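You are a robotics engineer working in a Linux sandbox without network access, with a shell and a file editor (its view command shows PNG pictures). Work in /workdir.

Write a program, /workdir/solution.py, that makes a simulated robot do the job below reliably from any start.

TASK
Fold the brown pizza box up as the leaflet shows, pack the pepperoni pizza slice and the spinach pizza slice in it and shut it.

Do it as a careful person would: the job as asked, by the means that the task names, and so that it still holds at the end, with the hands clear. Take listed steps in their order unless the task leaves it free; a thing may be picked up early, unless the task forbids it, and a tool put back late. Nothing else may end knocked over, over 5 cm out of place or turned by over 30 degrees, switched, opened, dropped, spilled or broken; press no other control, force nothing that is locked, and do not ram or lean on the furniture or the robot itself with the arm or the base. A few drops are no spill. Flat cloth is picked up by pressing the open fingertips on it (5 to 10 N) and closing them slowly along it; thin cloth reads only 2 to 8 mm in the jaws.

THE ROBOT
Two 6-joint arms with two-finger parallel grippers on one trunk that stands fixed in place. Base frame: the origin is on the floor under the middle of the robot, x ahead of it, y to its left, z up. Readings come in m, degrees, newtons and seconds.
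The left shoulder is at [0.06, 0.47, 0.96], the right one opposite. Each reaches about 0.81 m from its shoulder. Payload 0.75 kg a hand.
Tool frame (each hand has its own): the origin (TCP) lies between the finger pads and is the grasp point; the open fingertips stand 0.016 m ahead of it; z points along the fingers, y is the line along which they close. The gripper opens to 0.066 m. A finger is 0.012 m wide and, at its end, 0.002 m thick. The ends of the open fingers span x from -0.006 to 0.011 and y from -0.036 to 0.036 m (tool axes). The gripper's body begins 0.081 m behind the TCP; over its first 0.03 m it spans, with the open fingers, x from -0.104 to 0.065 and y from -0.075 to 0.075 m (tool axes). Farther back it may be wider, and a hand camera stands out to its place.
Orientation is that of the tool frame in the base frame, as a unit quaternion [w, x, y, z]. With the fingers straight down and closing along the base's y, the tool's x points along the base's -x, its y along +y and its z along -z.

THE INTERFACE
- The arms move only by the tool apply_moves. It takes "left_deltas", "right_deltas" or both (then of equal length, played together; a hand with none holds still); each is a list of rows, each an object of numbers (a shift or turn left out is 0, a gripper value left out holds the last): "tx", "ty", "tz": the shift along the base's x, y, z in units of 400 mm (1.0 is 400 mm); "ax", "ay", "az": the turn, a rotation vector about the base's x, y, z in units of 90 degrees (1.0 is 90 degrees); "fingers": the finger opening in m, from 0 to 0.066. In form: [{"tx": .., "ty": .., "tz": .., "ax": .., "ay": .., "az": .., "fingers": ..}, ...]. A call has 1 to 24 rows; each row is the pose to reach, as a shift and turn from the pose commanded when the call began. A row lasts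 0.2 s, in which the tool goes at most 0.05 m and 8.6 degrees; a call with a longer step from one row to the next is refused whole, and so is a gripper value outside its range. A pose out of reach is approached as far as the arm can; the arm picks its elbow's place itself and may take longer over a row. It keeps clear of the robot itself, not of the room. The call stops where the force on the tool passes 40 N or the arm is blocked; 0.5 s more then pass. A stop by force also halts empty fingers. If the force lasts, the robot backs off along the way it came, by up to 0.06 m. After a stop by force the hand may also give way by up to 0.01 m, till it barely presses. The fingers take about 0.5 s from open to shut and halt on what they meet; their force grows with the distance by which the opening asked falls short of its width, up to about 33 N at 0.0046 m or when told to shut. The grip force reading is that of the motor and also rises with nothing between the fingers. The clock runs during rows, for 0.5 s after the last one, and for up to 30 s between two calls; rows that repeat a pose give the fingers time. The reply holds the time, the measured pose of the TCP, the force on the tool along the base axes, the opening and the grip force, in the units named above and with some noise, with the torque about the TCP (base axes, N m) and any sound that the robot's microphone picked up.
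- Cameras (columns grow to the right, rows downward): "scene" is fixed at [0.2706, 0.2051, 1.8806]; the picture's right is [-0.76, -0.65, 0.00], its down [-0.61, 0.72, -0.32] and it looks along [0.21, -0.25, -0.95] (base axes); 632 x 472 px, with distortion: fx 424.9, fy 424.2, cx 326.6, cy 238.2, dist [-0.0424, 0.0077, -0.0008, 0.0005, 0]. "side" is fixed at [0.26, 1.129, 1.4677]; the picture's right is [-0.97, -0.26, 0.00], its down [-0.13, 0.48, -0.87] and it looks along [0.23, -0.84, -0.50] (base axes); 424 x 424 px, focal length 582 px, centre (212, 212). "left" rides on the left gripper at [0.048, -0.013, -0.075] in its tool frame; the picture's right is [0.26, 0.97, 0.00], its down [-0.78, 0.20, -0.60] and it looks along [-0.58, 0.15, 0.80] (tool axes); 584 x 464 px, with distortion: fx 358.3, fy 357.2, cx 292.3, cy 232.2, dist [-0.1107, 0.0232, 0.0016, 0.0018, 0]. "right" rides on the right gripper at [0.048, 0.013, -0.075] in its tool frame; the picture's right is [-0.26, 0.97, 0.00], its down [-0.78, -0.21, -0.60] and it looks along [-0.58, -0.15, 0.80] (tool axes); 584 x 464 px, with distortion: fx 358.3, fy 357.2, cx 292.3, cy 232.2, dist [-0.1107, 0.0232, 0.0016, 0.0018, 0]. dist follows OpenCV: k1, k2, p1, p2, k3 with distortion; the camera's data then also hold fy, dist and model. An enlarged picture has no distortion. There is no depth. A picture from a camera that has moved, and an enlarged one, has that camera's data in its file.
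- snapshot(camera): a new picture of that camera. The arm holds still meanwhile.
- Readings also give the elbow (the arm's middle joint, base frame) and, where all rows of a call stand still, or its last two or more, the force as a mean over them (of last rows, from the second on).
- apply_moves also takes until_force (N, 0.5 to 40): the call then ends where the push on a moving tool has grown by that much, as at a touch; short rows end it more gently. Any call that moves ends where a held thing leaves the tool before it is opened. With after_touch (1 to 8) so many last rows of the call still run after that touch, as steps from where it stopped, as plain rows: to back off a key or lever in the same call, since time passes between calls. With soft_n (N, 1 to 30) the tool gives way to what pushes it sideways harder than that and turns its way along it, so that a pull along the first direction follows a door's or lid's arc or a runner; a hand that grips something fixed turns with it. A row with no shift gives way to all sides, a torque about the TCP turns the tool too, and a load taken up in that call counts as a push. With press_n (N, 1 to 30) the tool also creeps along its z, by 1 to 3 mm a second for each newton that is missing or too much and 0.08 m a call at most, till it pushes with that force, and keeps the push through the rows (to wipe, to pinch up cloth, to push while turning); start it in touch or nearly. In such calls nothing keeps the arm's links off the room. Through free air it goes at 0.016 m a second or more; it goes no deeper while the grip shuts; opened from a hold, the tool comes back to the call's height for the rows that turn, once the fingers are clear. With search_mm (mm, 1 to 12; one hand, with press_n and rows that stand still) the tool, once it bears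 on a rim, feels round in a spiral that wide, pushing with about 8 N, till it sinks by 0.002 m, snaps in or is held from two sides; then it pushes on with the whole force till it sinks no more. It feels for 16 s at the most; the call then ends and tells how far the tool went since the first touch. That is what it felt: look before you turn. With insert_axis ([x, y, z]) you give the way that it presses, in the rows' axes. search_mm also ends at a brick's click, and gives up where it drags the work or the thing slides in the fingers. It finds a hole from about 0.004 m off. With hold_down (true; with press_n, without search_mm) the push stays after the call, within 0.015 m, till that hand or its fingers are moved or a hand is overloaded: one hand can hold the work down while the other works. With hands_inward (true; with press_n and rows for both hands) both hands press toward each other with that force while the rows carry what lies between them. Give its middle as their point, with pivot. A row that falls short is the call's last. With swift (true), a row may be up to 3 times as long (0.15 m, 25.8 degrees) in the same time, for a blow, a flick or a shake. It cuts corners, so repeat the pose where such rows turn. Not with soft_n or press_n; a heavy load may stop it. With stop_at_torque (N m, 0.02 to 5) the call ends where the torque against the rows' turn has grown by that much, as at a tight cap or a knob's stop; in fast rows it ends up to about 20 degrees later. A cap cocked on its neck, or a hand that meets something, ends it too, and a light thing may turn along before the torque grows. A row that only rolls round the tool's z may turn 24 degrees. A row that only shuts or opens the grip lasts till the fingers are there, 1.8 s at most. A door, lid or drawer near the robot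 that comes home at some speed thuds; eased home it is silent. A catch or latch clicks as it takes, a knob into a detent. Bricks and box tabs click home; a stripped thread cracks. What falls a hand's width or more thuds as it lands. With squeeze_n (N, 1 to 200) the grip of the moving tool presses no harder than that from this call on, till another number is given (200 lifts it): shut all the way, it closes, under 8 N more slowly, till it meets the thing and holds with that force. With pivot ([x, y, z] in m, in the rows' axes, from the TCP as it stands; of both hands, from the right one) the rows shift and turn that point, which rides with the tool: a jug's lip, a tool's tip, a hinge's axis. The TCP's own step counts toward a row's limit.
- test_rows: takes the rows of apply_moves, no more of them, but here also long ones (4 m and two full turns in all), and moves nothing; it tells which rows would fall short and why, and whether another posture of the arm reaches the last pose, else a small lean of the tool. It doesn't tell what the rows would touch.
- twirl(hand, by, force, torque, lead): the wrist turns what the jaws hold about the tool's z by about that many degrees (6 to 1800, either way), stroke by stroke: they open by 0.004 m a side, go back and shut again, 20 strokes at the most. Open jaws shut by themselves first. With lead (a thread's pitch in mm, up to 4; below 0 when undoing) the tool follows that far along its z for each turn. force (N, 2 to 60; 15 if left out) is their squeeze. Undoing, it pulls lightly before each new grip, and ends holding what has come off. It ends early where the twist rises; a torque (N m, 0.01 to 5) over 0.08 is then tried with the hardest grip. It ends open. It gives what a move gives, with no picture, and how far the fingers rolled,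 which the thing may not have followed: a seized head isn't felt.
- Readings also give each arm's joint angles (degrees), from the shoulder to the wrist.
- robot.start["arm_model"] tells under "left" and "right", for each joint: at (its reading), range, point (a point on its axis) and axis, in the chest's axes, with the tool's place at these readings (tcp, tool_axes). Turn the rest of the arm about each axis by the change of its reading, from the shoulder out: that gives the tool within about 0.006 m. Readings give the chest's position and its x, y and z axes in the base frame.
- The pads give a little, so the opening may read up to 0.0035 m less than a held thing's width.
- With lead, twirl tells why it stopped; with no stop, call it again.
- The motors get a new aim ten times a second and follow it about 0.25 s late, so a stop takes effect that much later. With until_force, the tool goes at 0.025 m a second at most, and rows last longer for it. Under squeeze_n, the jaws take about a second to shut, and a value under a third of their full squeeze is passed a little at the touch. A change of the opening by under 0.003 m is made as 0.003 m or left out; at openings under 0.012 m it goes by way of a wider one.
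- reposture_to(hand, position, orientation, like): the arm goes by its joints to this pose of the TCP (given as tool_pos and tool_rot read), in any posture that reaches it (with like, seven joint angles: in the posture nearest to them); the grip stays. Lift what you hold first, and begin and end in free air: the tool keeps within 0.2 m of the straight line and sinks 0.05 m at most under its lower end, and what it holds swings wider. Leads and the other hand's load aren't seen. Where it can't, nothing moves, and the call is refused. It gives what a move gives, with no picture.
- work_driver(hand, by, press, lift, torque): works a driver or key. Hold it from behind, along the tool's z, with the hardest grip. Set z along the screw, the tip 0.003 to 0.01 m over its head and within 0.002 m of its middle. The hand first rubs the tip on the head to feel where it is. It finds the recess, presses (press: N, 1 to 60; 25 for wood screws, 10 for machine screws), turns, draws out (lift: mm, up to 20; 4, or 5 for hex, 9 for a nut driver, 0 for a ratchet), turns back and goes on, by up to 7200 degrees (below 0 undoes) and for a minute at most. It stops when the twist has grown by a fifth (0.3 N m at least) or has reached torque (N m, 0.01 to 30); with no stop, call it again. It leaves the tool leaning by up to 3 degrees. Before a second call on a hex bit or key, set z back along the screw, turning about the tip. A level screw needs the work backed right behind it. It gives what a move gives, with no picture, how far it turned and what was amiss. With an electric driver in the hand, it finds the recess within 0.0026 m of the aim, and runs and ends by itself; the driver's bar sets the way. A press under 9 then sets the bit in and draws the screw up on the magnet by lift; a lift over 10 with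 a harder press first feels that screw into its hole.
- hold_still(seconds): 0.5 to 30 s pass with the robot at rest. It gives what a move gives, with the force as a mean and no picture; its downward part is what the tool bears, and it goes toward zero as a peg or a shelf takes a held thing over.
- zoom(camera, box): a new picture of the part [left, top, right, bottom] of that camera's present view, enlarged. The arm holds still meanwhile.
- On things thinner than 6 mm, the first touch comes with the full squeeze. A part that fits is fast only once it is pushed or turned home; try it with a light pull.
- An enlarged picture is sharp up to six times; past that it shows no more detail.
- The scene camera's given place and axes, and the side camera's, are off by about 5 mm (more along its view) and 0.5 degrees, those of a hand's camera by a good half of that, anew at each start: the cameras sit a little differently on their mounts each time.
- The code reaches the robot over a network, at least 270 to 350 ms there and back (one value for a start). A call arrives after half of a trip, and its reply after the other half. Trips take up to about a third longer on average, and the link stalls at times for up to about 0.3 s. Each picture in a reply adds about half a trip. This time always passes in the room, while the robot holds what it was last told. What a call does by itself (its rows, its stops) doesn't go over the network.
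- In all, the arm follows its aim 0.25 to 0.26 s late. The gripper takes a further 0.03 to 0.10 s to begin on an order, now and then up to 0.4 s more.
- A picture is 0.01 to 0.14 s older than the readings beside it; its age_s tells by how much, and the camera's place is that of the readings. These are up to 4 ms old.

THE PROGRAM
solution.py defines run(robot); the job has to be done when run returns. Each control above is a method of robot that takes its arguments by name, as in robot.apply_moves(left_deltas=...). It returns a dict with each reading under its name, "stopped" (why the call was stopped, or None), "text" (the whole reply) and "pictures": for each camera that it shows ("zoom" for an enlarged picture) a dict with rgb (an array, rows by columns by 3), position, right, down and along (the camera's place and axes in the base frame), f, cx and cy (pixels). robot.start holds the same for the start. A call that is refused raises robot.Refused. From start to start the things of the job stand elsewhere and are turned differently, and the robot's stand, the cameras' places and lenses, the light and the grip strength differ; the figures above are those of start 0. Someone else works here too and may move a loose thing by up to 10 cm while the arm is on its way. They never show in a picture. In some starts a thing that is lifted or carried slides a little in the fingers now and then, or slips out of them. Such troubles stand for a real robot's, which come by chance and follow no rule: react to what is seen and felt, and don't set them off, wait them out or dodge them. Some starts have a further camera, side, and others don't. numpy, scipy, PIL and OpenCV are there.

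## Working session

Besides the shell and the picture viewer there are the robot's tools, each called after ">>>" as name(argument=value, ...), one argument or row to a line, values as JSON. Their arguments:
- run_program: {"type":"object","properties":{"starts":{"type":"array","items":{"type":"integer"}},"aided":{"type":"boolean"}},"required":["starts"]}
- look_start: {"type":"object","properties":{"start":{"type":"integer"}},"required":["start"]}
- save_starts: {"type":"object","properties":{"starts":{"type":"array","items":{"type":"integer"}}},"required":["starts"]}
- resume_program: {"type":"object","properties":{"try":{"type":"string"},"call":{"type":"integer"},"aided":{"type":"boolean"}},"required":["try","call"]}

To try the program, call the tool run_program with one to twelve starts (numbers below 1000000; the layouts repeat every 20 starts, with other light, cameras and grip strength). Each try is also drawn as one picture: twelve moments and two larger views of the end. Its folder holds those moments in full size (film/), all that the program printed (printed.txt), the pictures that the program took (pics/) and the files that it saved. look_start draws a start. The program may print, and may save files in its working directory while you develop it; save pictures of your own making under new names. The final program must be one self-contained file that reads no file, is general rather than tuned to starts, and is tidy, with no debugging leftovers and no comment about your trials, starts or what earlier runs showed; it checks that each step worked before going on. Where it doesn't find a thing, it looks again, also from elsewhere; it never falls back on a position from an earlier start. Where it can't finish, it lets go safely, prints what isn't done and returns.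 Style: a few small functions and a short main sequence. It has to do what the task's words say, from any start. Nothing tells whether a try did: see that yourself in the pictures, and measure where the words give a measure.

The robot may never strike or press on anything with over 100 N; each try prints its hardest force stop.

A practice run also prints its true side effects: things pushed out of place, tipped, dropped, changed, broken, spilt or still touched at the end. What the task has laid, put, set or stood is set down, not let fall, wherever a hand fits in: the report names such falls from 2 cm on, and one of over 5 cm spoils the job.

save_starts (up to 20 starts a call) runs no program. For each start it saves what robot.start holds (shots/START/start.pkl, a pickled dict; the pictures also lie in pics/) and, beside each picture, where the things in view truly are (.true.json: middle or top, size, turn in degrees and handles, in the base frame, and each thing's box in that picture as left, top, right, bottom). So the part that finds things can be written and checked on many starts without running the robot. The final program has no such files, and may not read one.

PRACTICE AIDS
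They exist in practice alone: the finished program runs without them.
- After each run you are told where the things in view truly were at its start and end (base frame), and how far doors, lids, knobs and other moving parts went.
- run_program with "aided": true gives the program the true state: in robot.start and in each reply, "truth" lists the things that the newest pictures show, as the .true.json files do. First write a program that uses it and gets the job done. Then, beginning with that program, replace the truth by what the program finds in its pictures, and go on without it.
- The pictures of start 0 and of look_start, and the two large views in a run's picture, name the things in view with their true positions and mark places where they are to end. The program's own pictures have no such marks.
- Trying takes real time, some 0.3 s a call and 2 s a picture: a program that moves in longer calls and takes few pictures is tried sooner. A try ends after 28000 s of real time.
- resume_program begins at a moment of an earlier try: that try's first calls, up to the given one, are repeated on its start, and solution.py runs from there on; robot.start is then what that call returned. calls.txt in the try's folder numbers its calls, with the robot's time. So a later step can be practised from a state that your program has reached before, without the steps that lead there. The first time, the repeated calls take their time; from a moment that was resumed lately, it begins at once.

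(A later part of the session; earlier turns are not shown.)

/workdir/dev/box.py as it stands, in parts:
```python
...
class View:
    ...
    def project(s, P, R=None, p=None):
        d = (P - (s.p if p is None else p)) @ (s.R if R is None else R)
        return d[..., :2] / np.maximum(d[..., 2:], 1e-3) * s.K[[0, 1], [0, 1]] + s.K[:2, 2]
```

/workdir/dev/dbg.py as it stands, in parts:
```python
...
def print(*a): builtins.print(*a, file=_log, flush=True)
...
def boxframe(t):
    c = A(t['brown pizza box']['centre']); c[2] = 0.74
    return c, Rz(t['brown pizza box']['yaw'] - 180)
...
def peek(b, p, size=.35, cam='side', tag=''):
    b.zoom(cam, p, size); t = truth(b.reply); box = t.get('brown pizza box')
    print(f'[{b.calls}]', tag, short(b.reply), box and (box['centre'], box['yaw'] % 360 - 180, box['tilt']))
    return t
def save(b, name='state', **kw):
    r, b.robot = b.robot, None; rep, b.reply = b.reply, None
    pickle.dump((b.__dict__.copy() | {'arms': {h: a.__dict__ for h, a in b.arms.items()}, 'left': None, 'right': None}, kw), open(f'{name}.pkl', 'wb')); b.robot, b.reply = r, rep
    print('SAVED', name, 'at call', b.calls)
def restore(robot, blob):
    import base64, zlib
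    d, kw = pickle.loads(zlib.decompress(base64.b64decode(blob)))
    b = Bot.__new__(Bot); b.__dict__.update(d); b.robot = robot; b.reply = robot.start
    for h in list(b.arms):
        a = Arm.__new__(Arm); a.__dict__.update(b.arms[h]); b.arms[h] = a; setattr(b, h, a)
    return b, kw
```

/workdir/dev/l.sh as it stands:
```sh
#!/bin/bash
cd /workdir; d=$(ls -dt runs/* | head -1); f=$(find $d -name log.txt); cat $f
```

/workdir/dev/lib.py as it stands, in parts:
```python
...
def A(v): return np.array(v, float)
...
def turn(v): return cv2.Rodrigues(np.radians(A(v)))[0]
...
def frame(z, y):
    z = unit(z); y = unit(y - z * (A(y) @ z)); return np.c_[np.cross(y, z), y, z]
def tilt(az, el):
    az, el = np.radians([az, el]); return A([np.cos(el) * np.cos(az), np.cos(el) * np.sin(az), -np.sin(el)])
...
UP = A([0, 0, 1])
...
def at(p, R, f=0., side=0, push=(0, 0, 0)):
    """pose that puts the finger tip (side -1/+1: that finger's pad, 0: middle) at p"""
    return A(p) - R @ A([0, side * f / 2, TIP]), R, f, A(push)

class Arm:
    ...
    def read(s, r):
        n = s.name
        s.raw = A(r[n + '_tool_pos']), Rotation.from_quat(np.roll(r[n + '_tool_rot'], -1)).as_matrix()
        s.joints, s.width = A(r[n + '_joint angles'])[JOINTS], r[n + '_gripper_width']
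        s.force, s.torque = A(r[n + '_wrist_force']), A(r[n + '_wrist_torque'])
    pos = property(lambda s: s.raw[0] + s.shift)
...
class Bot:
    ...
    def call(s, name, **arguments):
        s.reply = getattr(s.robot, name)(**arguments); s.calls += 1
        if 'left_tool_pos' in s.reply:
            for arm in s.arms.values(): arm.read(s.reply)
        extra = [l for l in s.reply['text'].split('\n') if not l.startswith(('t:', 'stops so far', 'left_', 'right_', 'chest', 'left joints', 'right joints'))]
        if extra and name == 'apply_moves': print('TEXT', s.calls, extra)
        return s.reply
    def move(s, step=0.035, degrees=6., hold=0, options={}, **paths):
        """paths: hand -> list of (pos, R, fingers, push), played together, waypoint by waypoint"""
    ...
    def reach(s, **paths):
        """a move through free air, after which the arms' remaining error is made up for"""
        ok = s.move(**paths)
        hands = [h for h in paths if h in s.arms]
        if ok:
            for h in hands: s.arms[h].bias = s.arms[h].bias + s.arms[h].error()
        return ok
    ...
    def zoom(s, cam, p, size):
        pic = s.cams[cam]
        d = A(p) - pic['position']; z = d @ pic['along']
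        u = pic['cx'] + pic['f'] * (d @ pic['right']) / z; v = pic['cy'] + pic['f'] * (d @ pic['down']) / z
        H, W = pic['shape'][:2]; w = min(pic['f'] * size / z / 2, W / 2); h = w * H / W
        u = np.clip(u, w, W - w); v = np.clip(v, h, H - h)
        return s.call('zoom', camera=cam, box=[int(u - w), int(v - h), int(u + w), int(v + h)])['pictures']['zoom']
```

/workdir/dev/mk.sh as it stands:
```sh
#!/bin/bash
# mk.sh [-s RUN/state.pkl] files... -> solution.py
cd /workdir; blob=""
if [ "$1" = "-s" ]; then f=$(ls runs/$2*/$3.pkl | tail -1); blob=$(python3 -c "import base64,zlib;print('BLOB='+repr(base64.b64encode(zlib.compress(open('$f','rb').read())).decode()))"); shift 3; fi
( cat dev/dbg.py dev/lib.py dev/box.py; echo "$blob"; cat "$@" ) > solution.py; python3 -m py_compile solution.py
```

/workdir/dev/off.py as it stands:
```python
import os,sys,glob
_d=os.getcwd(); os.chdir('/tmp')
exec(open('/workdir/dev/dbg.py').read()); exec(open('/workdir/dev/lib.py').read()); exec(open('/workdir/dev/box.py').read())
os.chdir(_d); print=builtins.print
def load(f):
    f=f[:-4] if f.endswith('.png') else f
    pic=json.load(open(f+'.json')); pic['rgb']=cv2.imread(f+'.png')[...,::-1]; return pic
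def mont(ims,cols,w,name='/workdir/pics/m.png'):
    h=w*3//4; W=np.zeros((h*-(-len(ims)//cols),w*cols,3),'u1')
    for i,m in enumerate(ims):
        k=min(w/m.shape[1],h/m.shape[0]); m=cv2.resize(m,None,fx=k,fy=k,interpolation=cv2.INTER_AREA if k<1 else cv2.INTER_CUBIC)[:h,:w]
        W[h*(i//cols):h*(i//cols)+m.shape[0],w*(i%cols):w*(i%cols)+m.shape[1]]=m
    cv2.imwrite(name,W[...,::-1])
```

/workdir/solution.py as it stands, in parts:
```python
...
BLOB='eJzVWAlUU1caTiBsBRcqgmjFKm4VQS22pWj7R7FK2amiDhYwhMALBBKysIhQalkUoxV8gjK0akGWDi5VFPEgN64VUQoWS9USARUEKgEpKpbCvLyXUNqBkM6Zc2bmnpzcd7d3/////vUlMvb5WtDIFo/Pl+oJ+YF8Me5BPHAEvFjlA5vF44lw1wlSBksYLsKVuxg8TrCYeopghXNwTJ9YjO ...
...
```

>>> resume_program(
  try="011_start12",
  call=15,
  aided=true,
)

```text
start 12: the program crashed; ended at 39 s after 14 calls; force stops 0; side effects: pizza box is still touched; picture: runs/014_start12/film.png
truly, at the start (base frame, m): brown pizza box middle [0.466, 0.235, 0.741], turned -179.0 degrees; pepperoni pizza slice middle [0.537, -0.281, 0.763], turned -80.0 degrees; brown pizza box inside top [0.466, 0.233, 0.743], turned -179.0 degrees; spinach pizza slice middle [0.672, -0.264, 0.763], turned -87.0 degrees; brown pizza box right back ear middle [0.354, 0.111, 0.741], turned to 0.0 degrees (shut 90.0, open 0.0); brown pizza box right side middle [0.35, 0.232, 0.741], turned to 0.0 degrees (shut 90.0, open 0.0); brown pizza box back wall middle [0.469, 0.114, 0.741], turned to -0.0 degrees (shut 90.0, open 0.0); brown pizza box right lid wing middle [0.366, -0.008, 0.741], turned to 0.0 degrees (shut 90.0, open 0.0); brown pizza box lid middle [0.472, -0.002, 0.741], turned to 0.0 degrees (shut 90.0, open 0.0); brown pizza box right front ear middle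 [0.347, 0.354, 0.741], turned to -0.0 degrees (shut 90.0, open 0.0); brown pizza box left back ear middle [0.584, 0.117, 0.741], turned to 0.0 degrees (shut 90.0, open 0.0); brown pizza box front wall middle [0.463, 0.355, 0.741], turned to -0.0 degrees (shut 90.0, open 0.0); brown pizza box left side middle [0.582, 0.237, 0.741], turned to 0.0 degrees (shut 90.0, open 0.0); brown pizza box wall top middle [0.462, 0.383, 0.741], turned to -0.0 degrees (shut 90.0, open 0.0); brown pizza box left lid wing middle [0.578, -0.002, 0.741], turned to 0.0 degrees (shut 90.0, open 0.0); brown pizza box lid flap middle [0.475, -0.113, 0.741], turned to 0.0 degrees (shut 90.0, open 0.0)
truly, at the end (base frame, m): brown pizza box middle [0.465, 0.235, 0.741], turned -178.0 degrees; pepperoni pizza slice middle [0.537, -0.281, 0.763], turned -80.0 degrees; brown pizza box inside top [0.465, 0.233, 0.743], turned -178.0 degrees; spinach pizza slice middle [0.672, -0.264, 0.763], turned -87.0 degrees; brown pizza box left side middle [0.58, 0.239, 0.743], turned to 4.1 degrees (shut 90.0, open 0.0); brown pizza box left front ear middle [0.576, 0.361, 0.743], turned to 0.0 degrees (shut 90.0, open 0.0); brown pizza box front wall middle [0.461, 0.356, 0.742], turned to 0.0 degrees (shut 90.0, open 0.0); brown pizza box wall top middle [0.46, 0.383, 0.742], turned to -0.0 degrees (shut 90.0, open 0.0); brown pizza box left back ear middle [0.584, 0.118, 0.743], turned to 0.0 degrees (shut 90.0, open 0.0); brown pizza box inner wall middle [0.459, 0.41, 0.742], turned to -0.0 degrees (shut 90.0, open 0.0); brown pizza box back wall middle [0.468, 0.114, 0.741], turned to 0.0 degrees (shut 90.0, open 0.0); brown pizza box right side middle [0.349, 0.231, 0.742], turned to 0.0 degrees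 (shut 90.0, open 0.0); brown pizza box right front ear middle [0.345, 0.354, 0.742], turned to 0.0 degrees (shut 90.0, open 0.0); brown pizza box right back ear middle [0.353, 0.111, 0.742], turned to 0.0 degrees (shut 90.0, open 0.0); brown pizza box left lid wing middle [0.578, -0.001, 0.742], turned to 0.0 degrees (shut 90.0, open 0.0); brown pizza box lid middle [0.472, -0.001, 0.742], turned to -0.0 degrees (shut 90.0, open 0.0)
truly, parts that move: brown pizza box right back ear turns from 90 (shut) to 0 (open) degrees: 0 at the start, 0 to 0 on the way, 0 at the end; brown pizza box right side turns from 90 (shut) to 0 (open) degrees: 0 at the start, 0 to 0 on the way, 0 at the end; brown pizza box back wall turns from 90 (shut) to 0 (open) degrees: -0 at the start, -0 to -0 on the way, 0 at the end; brown pizza box right lid wing turns from 90 (shut) to 0 (open) degrees: 0 at the start, 0 to 0 on the way, 0 at the end; brown pizza box lid turns from 90 (shut) to 0 (open) degrees: 0 at the start, 0 to 0 on the way, -0 at the end; brown pizza box right front ear turns from 90 (shut) to 0 (open) degrees: -0 at the start, -0 to -0 on the way, 0 at the end; brown pizza box left back ear turns from 90 (shut) to 0 (open) degrees: 0 at the start, 0 to 0 on the way, 0 at the end; brown pizza box front wall turns from 90 (shut) to 0 (open) degrees: -0 at the start, -0 to -0 on the way, 0 at the end
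Traceback (most recent call last):
  File "solution.py", line 285, in run
    if L.width<.0535 and b.reply["left_grip_force"]<3: break
                         ~~~~~~~^^^^^^^^^^^^^^^^^^^
KeyError: 'left_grip_force'
```

```bash
cd /workdir; dev/l.sh | cut -c1-110
```

```text
[17] sq 12 dl -1.0 l p[0.5767 0.2758 0.758 ] err[ 0.1 -1.2  0.2] r[-0.2  0.  -0.2] F[15.2 -4.3 13.2] w0.0607
[19] 4 4.0 w0.0603 g9.9 F[15.3 -4.6 12.1] ls=8.2 ([0.465, 0.235, 0.741], 2.0, 0)
[21] 7 7.0 w0.0601 g10.2 F[12.1 -3.8 10.9] ls=12.0 ([0.465, 0.235, 0.741], 2.0, 0)
[23] 9 8.9 w0.0598 g10.0 F[14.7 -5.1 13. ] ls=14.6 ([0.465, 0.235, 0.741], 2.0, 0)
[25] 11 11.0 w0.0596 g9.3 F[13.6 -5.4 12.1] ls=17.0 ([0.465, 0.235, 0.741], 2.0, 0)
[27] 13 12.8 w0.0592 g9.4 F[ 7.1 -2.3 10.7] ls=19.4 ([0.464, 0.235, 0.741], 2.0, 0)
[29] 16 15.4 w0.0523 g0.1 F[ 8.8 -3.4 12.9] ls=4.1 ([0.465, 0.235, 0.741], 2.0, 0)
```

```bash
cd /workdir; sed -i "s/s.force, s.torque = A(r\[n + '_wrist_force'\]), A(r\[n + '_wrist_torque'\])/s.force, s.torque, s.grip = A(r[n + '_wrist_force']), A(r[n + '_wrist_torque']), r[n + '_grip_force']/" dev/lib.py; cat > dev/e8.py <<'E'
def run(robot):
    b,k=restore(robot,BLOB); c,B,lev=k['c'],k['B'],k['lev']; L,Rr=b.left,b.right
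    W=lambda X,Y,Z=0: c+B@A([X,Y,Z])/1000
    R0=frame(tilt(-90,90),[1,0,0]); RL=lambda phi: B@turn([0,-phi,0])@R0
    Y=40; P=[0,0,-13]; X=[80]
    def g(phi,f,cmd=None,P=P,Z=3): 
        p,R,_,_=at(W(X[0],Y,Z),RL(phi),f,-1)
        return p,R,cmd or f,A(P)
    def pk(tag): return peek(b,W(110,Y,20),.15,tag=f'{tag} {np.degrees(np.arcsin(L.rot[2,1])):.1f} w{L.width} g{L.grip} F{L.force} T{L.torque}')
    for top in (12,48):
        b.move(left=g(lev-1,.066),degrees=3)
        b.move(left=g(lev-1,.06,.045),hold=3,options=dict(squeeze_n=13)); pk('pinch')
        w=L.width
        for phi in ([12] if top==12 else [15,25,35,48]):
            b.move(left=g(phi,L.width,.045),degrees=3); pk(phi)
        b.move(left=g(top,L.width+.005,P=[0,0,-5]),hold=2); pk('open')
    b.move(left=g(top,L.width,P=[0,0,0],Z=30)); t=pk('up'); c,B=boxframe(peek(b,W(0,0,10),.4))
    save(b,'s2',c=c,B=B)
    X[0]=76
    b.reach(left=[g(20,.066,P=[0,0,0],Z=45),g(-10,.066,P=[0,0,0],Z=50)]); b.reach(left=g(-10,.066,P=[0,0,0],Z=14)); pk('astride')
    def h(phi,f,r=.010): R=RL(phi); return at(W(91.5,Y,1.5)-R[:,2]*r-R[:,1]*.002,R,f,-1)
    b.move(left=[h(-10,f) for f in (.05,.04,.03,.02,.012)]+[h(-10,.004)[:2]+(0.,)],hold=3,options=dict(squeeze_n=25)); pk('shut')
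    for phi in (0,10,15,20,25):
        b.move(left=h(phi,.004)[:2]+(0.,),degrees=3,hold=3); pk(f'tilt {phi}')
        b.move(left=h(phi,.004)[:2]+(.04,),hold=3); pk('rest')
    b.call('hold_still',seconds=20); pk('later')
    b.reach(left=(L.goal[0]+.08*UP,)); peek(b,W(0,0,10),.4); b.zoom('scene',W(0,0,10),.45)
    save(b,'s3',c=c,B=B)
E
dev/mk.sh -s 011 state dev/flat.py dev/e8.py
```

```text
(no output)
```

>>> resume_program(
  try="011_start12",
  call=15,
  aided=true,
)

```text
start 12: the program ran to its end; ended at 109 s after 53 calls; force stops 0; side effects: none; picture: runs/015_start12/film.png
truly, at the start (base frame, m): brown pizza box middle [0.466, 0.235, 0.741], turned -179.0 degrees; pepperoni pizza slice middle [0.537, -0.281, 0.763], turned -80.0 degrees; brown pizza box inside top [0.466, 0.233, 0.743], turned -179.0 degrees; spinach pizza slice middle [0.672, -0.264, 0.763], turned -87.0 degrees; brown pizza box right back ear middle [0.354, 0.111, 0.741], turned to 0.0 degrees (shut 90.0, open 0.0); brown pizza box right side middle [0.35, 0.232, 0.741], turned to 0.0 degrees (shut 90.0, open 0.0); brown pizza box back wall middle [0.469, 0.114, 0.741], turned to -0.0 degrees (shut 90.0, open 0.0); brown pizza box right lid wing middle [0.366, -0.008, 0.741], turned to 0.0 degrees (shut 90.0, open 0.0); brown pizza box lid middle [0.472, -0.002, 0.741], turned to 0.0 degrees (shut 90.0, open 0.0); brown pizza box right front ear middle [0.347, 0.354, 0.741], turned to -0.0 degrees (shut 90.0, open 0.0); brown pizza box left back ear middle [0.584, 0.117, 0.741], turned to 0.0 degrees (shut 90.0, open 0.0); brown pizza box front wall middle [0.463, 0.355, 0.741], turned to -0.0 degrees (shut 90.0, open 0.0); brown pizza box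 left side middle [0.582, 0.237, 0.741], turned to 0.0 degrees (shut 90.0, open 0.0); brown pizza box wall top middle [0.462, 0.383, 0.741], turned to -0.0 degrees (shut 90.0, open 0.0); brown pizza box left lid wing middle [0.578, -0.002, 0.741], turned to 0.0 degrees (shut 90.0, open 0.0); brown pizza box lid flap middle [0.475, -0.113, 0.741], turned to 0.0 degrees (shut 90.0, open 0.0)
truly, at the end (base frame, m): brown pizza box middle [0.396, 0.217, 0.741], turned -172.0 degrees; pepperoni pizza slice middle [0.537, -0.281, 0.763], turned -80.0 degrees; brown pizza box inside top [0.396, 0.216, 0.743], turned -172.0 degrees; spinach pizza slice middle [0.672, -0.264, 0.763], turned -87.0 degrees; brown pizza box left side middle [0.51, 0.233, 0.743], turned to 3.5 degrees (shut 90.0, open 0.0); brown pizza box left front ear middle [0.493, 0.354, 0.743], turned to 0.5 degrees (shut 90.0, open 0.0); brown pizza box front wall middle [0.379, 0.337, 0.742], turned to 0.1 degrees (shut 90.0, open 0.0); brown pizza box left back ear middle [0.526, 0.114, 0.743], turned to 0.2 degrees (shut 90.0, open 0.0); brown pizza box wall top middle [0.376, 0.364, 0.742], turned to -0.0 degrees (shut 90.0, open 0.0); brown pizza box inner wall middle [0.372, 0.391, 0.742], turned to 0.0 degrees (shut 90.0, open 0.0); brown pizza box back wall middle [0.412, 0.098, 0.742], turned to 0.1 degrees (shut 90.0, open 0.0); brown pizza box right side middle [0.281, 0.202, 0.741], turned to -0.6 degrees (shut 90.0, open 0.0); brown pizza box right front ear middle [0.265, 0.323, 0.741], turned to -0.7 degrees (shut 90.0, open 0.0); brown pizza box left lid wing middle [0.533, -0.006, 0.742], turned to 0.4 degrees (shut 90.0, open 0.0); brown pizza box right back ear middle [0.297, 0.083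, 0.741], turned to -0.6 degrees (shut 90.0, open 0.0); brown pizza box lid middle [0.427, -0.017, 0.742], turned to -0.1 degrees (shut 90.0, open 0.0)
truly, parts that move: brown pizza box right back ear turns from 90 (shut) to 0 (open) degrees: 0 at the start, -0.6 to 0.3 on the way, -0.6 at the end; brown pizza box right side turns from 90 (shut) to 0 (open) degrees: 0 at the start, -0.6 to 0 on the way, -0.6 at the end; brown pizza box back wall turns from 90 (shut) to 0 (open) degrees: -0 at the start, -2.2 to 0.2 on the way, 0.1 at the end; brown pizza box right lid wing turns from 90 (shut) to 0 (open) degrees: 0 at the start, 0 to 0 on the way, 0 at the end; brown pizza box lid turns from 90 (shut) to 0 (open) degrees: 0 at the start, -1.1 to 0 on the way, -0.1 at the end; brown pizza box right front ear turns from 90 (shut) to 0 (open) degrees: -0 at the start, -0.7 to 0.3 on the way, -0.7 at the end; brown pizza box left back ear turns from 90 (shut) to 0 (open) degrees: 0 at the start, 0 to 0.2 on the way, 0.2 at the end; brown pizza box front wall turns from 90 (shut) to 0 (open) degrees: -0 at the start, -0.1 to 0.2 on the way, 0.1 at the end
```

```bash
cd /workdir; dev/l.sh | cut -c1-140
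```

```text
[18] pinch -2.0 w0.0605 g11.8 F[15.  -5.  12.4] T[0.18 0.4  0.02] ls=0.6 ([0.467, 0.235, 0.741], 1.0, 0)
[20] 12 11.5 w0.059 g11.4 F[13.1 -5.  10.6] T[-0.01  0.74  0.13] ls=17.7 ([0.465, 0.235, 0.741], 2.0, 0)
[22] open 11.7 w0.0643 g0.2 F[-8.8  3.5  7.6] T[-0.04  0.1   0.01] ls=2.0 ([0.463, 0.235, 0.741], 2.0, 0)
[25] pinch -2.1 w0.0575 g12.4 F[ 8.9 -2.8 12.4] T[ 0.12  0.26 -0.08] ls=2.8 ([0.465, 0.235, 0.741], 2.0, 0)
[27] 15 14.4 w0.0462 g0.1 F[10.8 -3.9 10.8] T[0.06 0.36 0.07] ls=4.2 ([0.458, 0.235, 0.741], 3.0, 0)
[29] 25 24.7 w0.0458 g0.0 F[13.1 -4.8  9.5] T[0.07 0.29 0.16] ls=4.2 ([0.455, 0.235, 0.741], 3.0, 0)
[31] 35 34.9 w0.0458 g0.0 F[10.5 -4.7  8.3] T[0.21 0.08 0.22] ls=4.2 ([0.454, 0.235, 0.741], 3.0, 0)
[33] 48 48.0 w0.0451 g0.1 F[ 4.   0.  19.1] T[-0.1   0.31  0.  ] ls=4.2 ([0.454, 0.235, 0.741], 3.0, 0)
[35] open 48.0 w0.0491 g0.0 F[-4.9  4.7  5.5] T[-0.17 -0.22 -0.21] ls=4.2 ([0.453, 0.235, 0.741], 4.0, 0)
[37] up 47.8 w0.05 g0.2 F[ 8.7 -3.6 -8.8] T[ 0.12 -0.08 -0.05] bw=-2.2 ls=4.2 l=-1.1 ([0.451, 0.231, 0.767], 3.0, 2)
[38]  bw=-2.2 ls=4.2 l=-1.1 ([0.451, 0.231, 0.768], 3.0, 2)
SAVED s2 at call 38
[41] astride -10.2 w0.0659 g0.0 F[ 4.  -1.5  4.8] T[-0.01  0.31  0.  ] ls=6.2 rbe=-0.6 rfe=-0.7 rs=-0.6 ([0.419, 0.224, 0.742], 5.0, 0)
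[43] shut -10.3 w0.0 g24.9 F[ 9.5 -3.1 -4.9] T[-0.04 -0.18  0.05] ls=3.2 rbe=-0.6 rfe=-0.7 rs=-0.6 ([0.405, 0.221, 0.741], 6.0, 0)
[45] tilt 0 -0.4 w0.0 g24.9 F[14.9 -4.8 -5.4] T[0.05 0.26 0.02] ls=3.1 rbe=-0.6 rfe=-0.7 rs=-0.6 ([0.405, 0.221, 0.742], 6.0, 0)
[47] rest -0.3 w0.0399 g0.1 F[-2.5  1.5  0.4] T[-0.03 -0.28 -0.03] ls=3.1 rbe=-0.6 rfe=-0.7 rs=-0.6 ([0.405, 0.221, 0.742], 6.0, 0)
[49] tilt 10 9.7 w0.0 g5.8 F[13.3 -5.  -5.5] T[ 0.16  0.16 -0.05] ls=3.2 rbe=-0.6 rfe=-0.7 rs=-0.6 ([0.405, 0.221, 0.741], 6.0, 0)
[51] rest 9.2 w0.0399 g0.1 F[-1.7  1.1  0.9] T[-0.02 -0.14 -0.04] ls=3.2 rbe=-0.6 rfe=-0.7 rs=-0.6 ([0.405, 0.221, 0.741], 6.0, 0)
[53] tilt 15 14.7 w0.0 g6.0 F[ 5.1 -2.4 -6.5] T[-0.13 -0.24 -0.06] ls=3.2 rbe=-0.6 rfe=-0.7 rs=-0.6 ([0.407, 0.222, 0.741], 6.0, 0)
[55] rest 14.6 w0.0399 g0.1 F[ 3.9 -2.   1.4] T[0.13 0.22 0.05] ls=0.7 rbe=-0.6 rfe=-0.7 rs=-0.6 ([0.402, 0.22, 0.742], 7.0, 0)
[57] tilt 20 19.8 w0.0 g18.8 F[11.9 -5.1 -6.1] T[0.09 0.27 0.1 ] ls=3.3 rbe=-0.6 rfe=-0.7 rs=-0.6 ([0.404, 0.221, 0.741], 6.0, 0)
[59] rest 20.1 w0.0399 g0.1 F[-0.9  1.3  0.8] T[-0.05 -0.18 -0.14] ls=0.7 rbe=-0.6 rfe=-0.7 rs=-0.6 ([0.4, 0.219, 0.742], 7.0, 1)
[61] tilt 25 24.9 w0.0 g11.4 F[ 6.6 -3.5 -6.7] T[-0.07 -0.09 -0.06] ls=3.3 rbe=-0.6 rfe=-0.7 rs=-0.6 ([0.401, 0.22, 0.741], 7.0, 0)
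[63] rest 25.1 w0.0399 g0.1 F[-3.   1.9  2.6] T[-0.04 -0.11 -0.12] ls=0.7 rbe=-0.6 rfe=-0.7 rs=-0.6 ([0.396, 0.217, 0.743], 8.0, 1)
[65] later 24.9 w0.0399 g0.0 F[-0.9  0.   2. ] T[ 0.04  0.   -0.07] ls=0.6 rbe=-0.6 rfe=-0.7 rs=-0.6 ([0.396, 0.217, 0.743], 8.0, 1)
[67]  ls=3.5 rbe=-0.6 rfe=-0.7 rs=-0.6 ([0.396, 0.217, 0.741], 8.0, 0)
SAVED s3 at call 68
```

```bash
cd /workdir
python3 - <<'E'
exec(open('/workdir/dev/off.py').read())
ims=[]
for i in (0,2,8,12,13,18):
  for cam in ('scene',):
    s=pickle.load(open(f'/workdir/shots/{i}/start.pkl','rb')); v=View(s['pictures'][cam]); o=v.rgb.copy()
    o=(255*(o/255.)**.6).astype('u1')
    for z,col in ((.6,(0,0,255)),(.7,(0,255,0)),(.8,(255,0,0))):
        for y in (-.47,.47):
            u=v.project(A([[.06+.05*np.cos(a),y+.05*np.sin(a),z] for a in np.linspace(0,6.28,20)])); cv2.polylines(o,[u.round().astype('i4')],True,col,1)
    u=v.project(A([[.37+.295*np.cos(a),.17+.295*np.sin(a),.76] for a in np.linspace(0,6.28,60)])); cv2.polylines(o,[u.round().astype('i4')],True,(255,255,0),1)
    ims.append(o)
mont(ims,3,600)
E
```

```text
(no output)
```

View /workdir/pics/m.png

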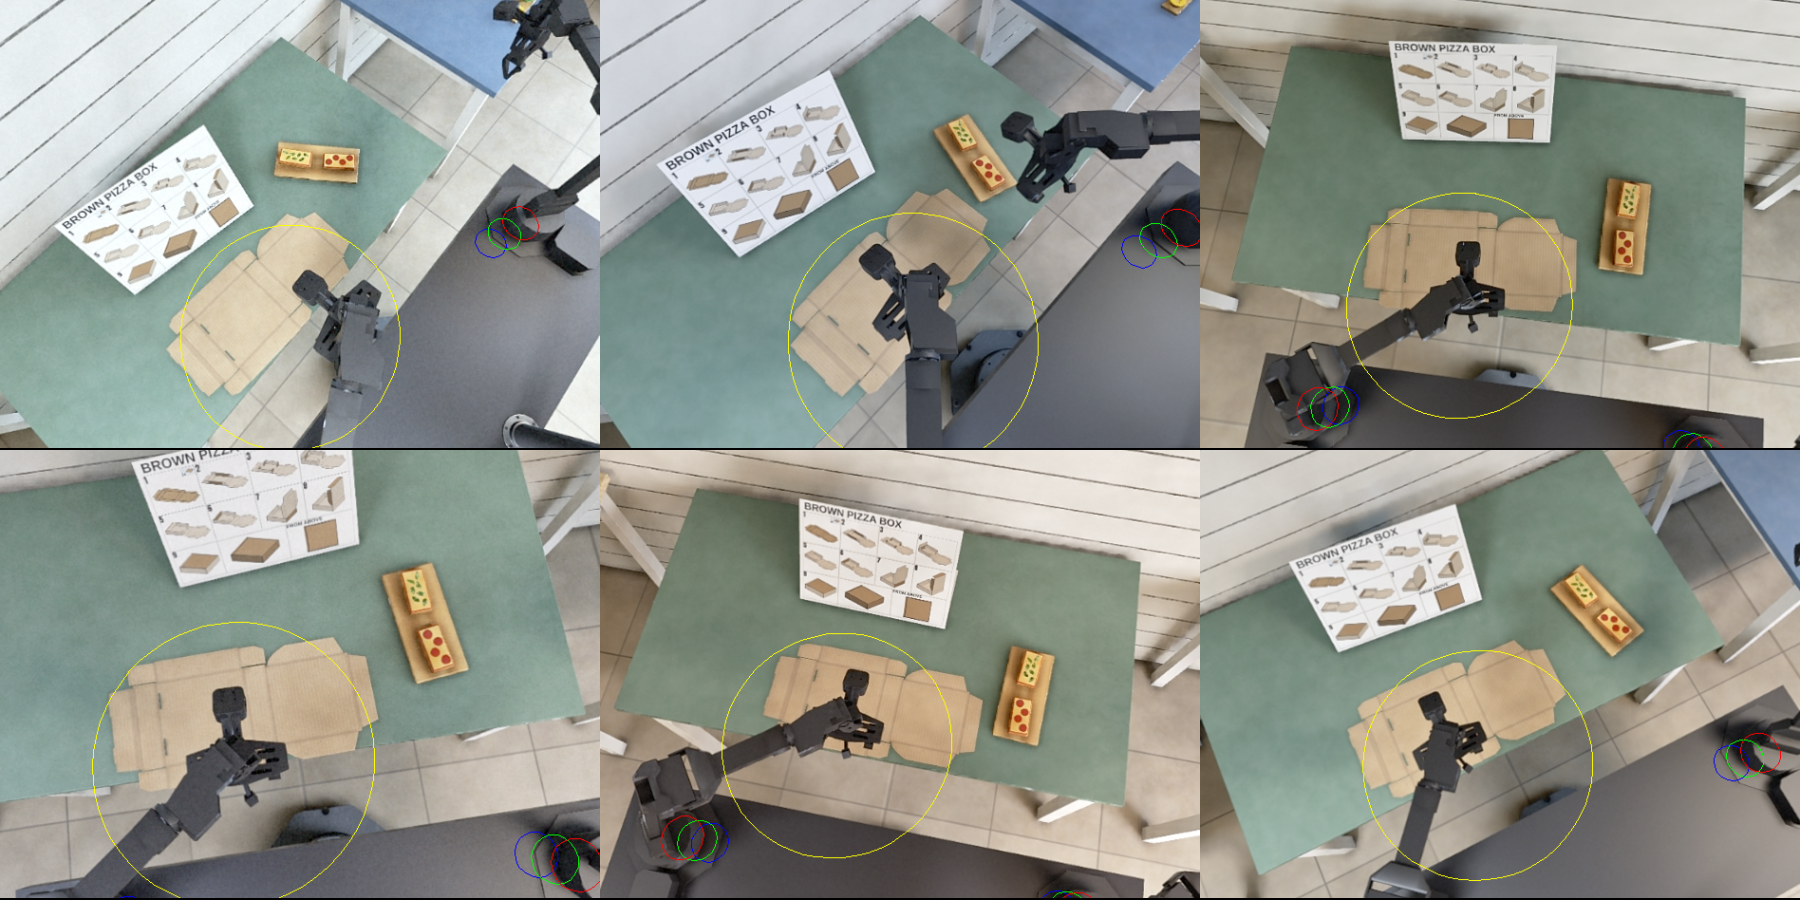

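```bash
cd /workdir; python3 - <<'E'
exec(open('/workdir/dev/off.py').read())
ims=[]
for i in range(20):
    s=pickle.load(open(f'/workdir/shots/{i}/start.pkl','rb')); p=s['pictures']['side']
    v=View(s['pictures']['scene']); xs=np.arange(.55,1.1,.004); ys=np.arange(-.3,.7,.004)
    X,Y=np.meshgrid(xs,ys); u=v.project(np.dstack([X,Y,0*X+.745])).astype('f4'); im=cv2.remap(v.rgb,u[...,0],u[...,1],1).astype(float)
    m=cv2.morphologyEx((im.min(2)>.8*np.percentile(im.min(2),97)).astype('u1'),cv2.MORPH_CLOSE,np.ones((5,5))); m=cv2.morphologyEx(m,cv2.MORPH_OPEN,np.ones((5,5)))>0
    m&=X<.95
    k=X[m].argmin(); print(i,A(p['position']).round(2),'leaflet x',X[m].min().round(3),'y',Y[m][k].round(2),Y[m].min().round(2),Y[m].max().round(2))
    if i<12: ims.append((255*(p['rgb']/255.)**.5).astype('u1'))
W=np.vstack([np.hstack([cv2.resize(m,(280,280)) for m in ims[k:k+6]]) for k in (0,6)]); cv2.imwrite('pics/m.png',W[...,::-1])
E
```

```text
0 [0.26 1.13 1.47] leaflet x 0.702 y -0.03 -0.11 0.39
1 [ 0.12 -1.09  1.1 ] leaflet x 0.774 y 0.1 -0.17 0.32
2 [0.48 0.84 1.28] leaflet x 0.75 y -0.06 -0.14 0.35
3 [-0.85  1.51  1.82] leaflet x 0.71 y 0.26 -0.12 0.4
4 [0.39 0.91 1.13] leaflet x 0.742 y -0.13 -0.14 0.34
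5 [-0.06 -0.98  1.18] leaflet x 0.698 y -0.08 -0.08 0.4
6 [0.28 0.88 1.14] leaflet x 0.882 y -0.25 -0.26 0.18
7 [0.44 1.25 1.22] leaflet x 0.73 y -0.02 -0.08 0.39
8 [0.01 1.17 1.12] leaflet x 0.81 y 0.37 -0.02 0.44
9 [0.26 0.78 1.33] leaflet x 0.81 y 0.0 0.0 0.46
10 [0.11 0.82 1.13] leaflet x 0.698 y 0.03 -0.07 0.43
11 [ 0.21 -1.13  1.1 ] leaflet x 0.794 y 0.34 -0.04 0.44
12 [0.16 0.83 1.19] leaflet x 0.774 y 0.21 -0.18 0.29
13 [-0.05  1.09  1.11] leaflet x 0.734 y -0.05 -0.05 0.41
14 [0.23 0.89 1.05] leaflet x 0.71 y -0.14 -0.18 0.32
15 [0.35 0.84 1.32] leaflet x 0.774 y -0.13 -0.15 0.31
16 [0.06 0.79 1.25] leaflet x 0.73 y 0.34 -0.04 0.54
17 [0.32 0.87 1.18] leaflet x 0.718 y 0.05 -0.0 0.53
18 [-0.11 -1.42  1.22] leaflet x 0.778 y -0.04 -0.07 0.39
19 [-0.    1.06  1.17] leaflet x 0.742 y -0.07 -0.12 0.37
```

View /workdir/pics/m.png

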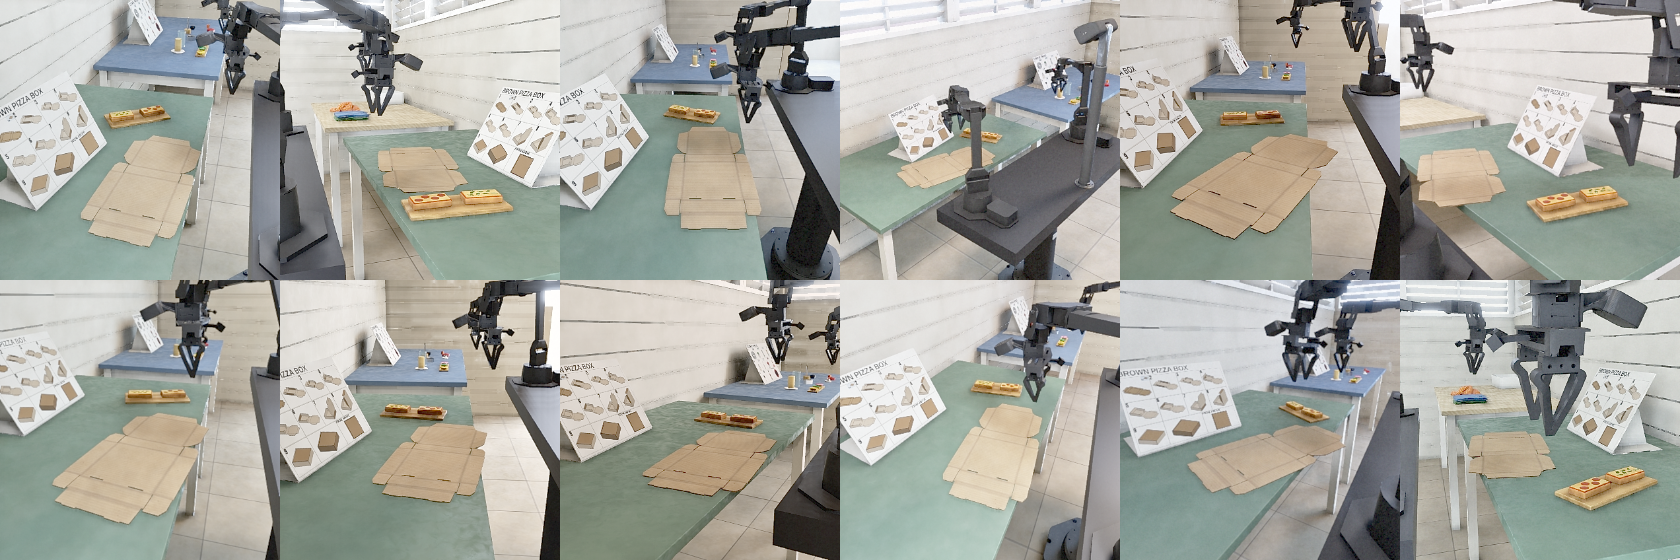

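```bash
cd /workdir; python3 - <<'E'
exec(open('/workdir/dev/off.py').read())
ims=[]
for i,cam in ((3,'side'),(2,'side'),(8,'side'),(3,'scene')):
    s=pickle.load(open(f'/workdir/shots/{i}/start.pkl','rb')); v=View(s['pictures'][cam]); o=(255*(v.rgb/255.)**.5).astype('u1'); o=cv2.resize(o,None,fx=2,fy=2)
    for z,col in ((.85,(255,0,0)),(.8,(0,255,0)),(.75,(0,0,255))):
        P=A([[.16,-.58,z],[.16,.3,z],[.16,.58,z],[-.25,.58,z]]) if i==3 else A([[.16,-.58,z],[.16,.3,z]])
        cv2.polylines(o,[(2*v.project(P)).round().astype('i4')],False,col,1)
    ims.append(o)
print(s['arm_model']['left']['point'][:2])
mont(ims,2,900)
E
```

```text
[[0.06, 0.47, -0.0481], [0.06, 0.47, 0.0]]
```

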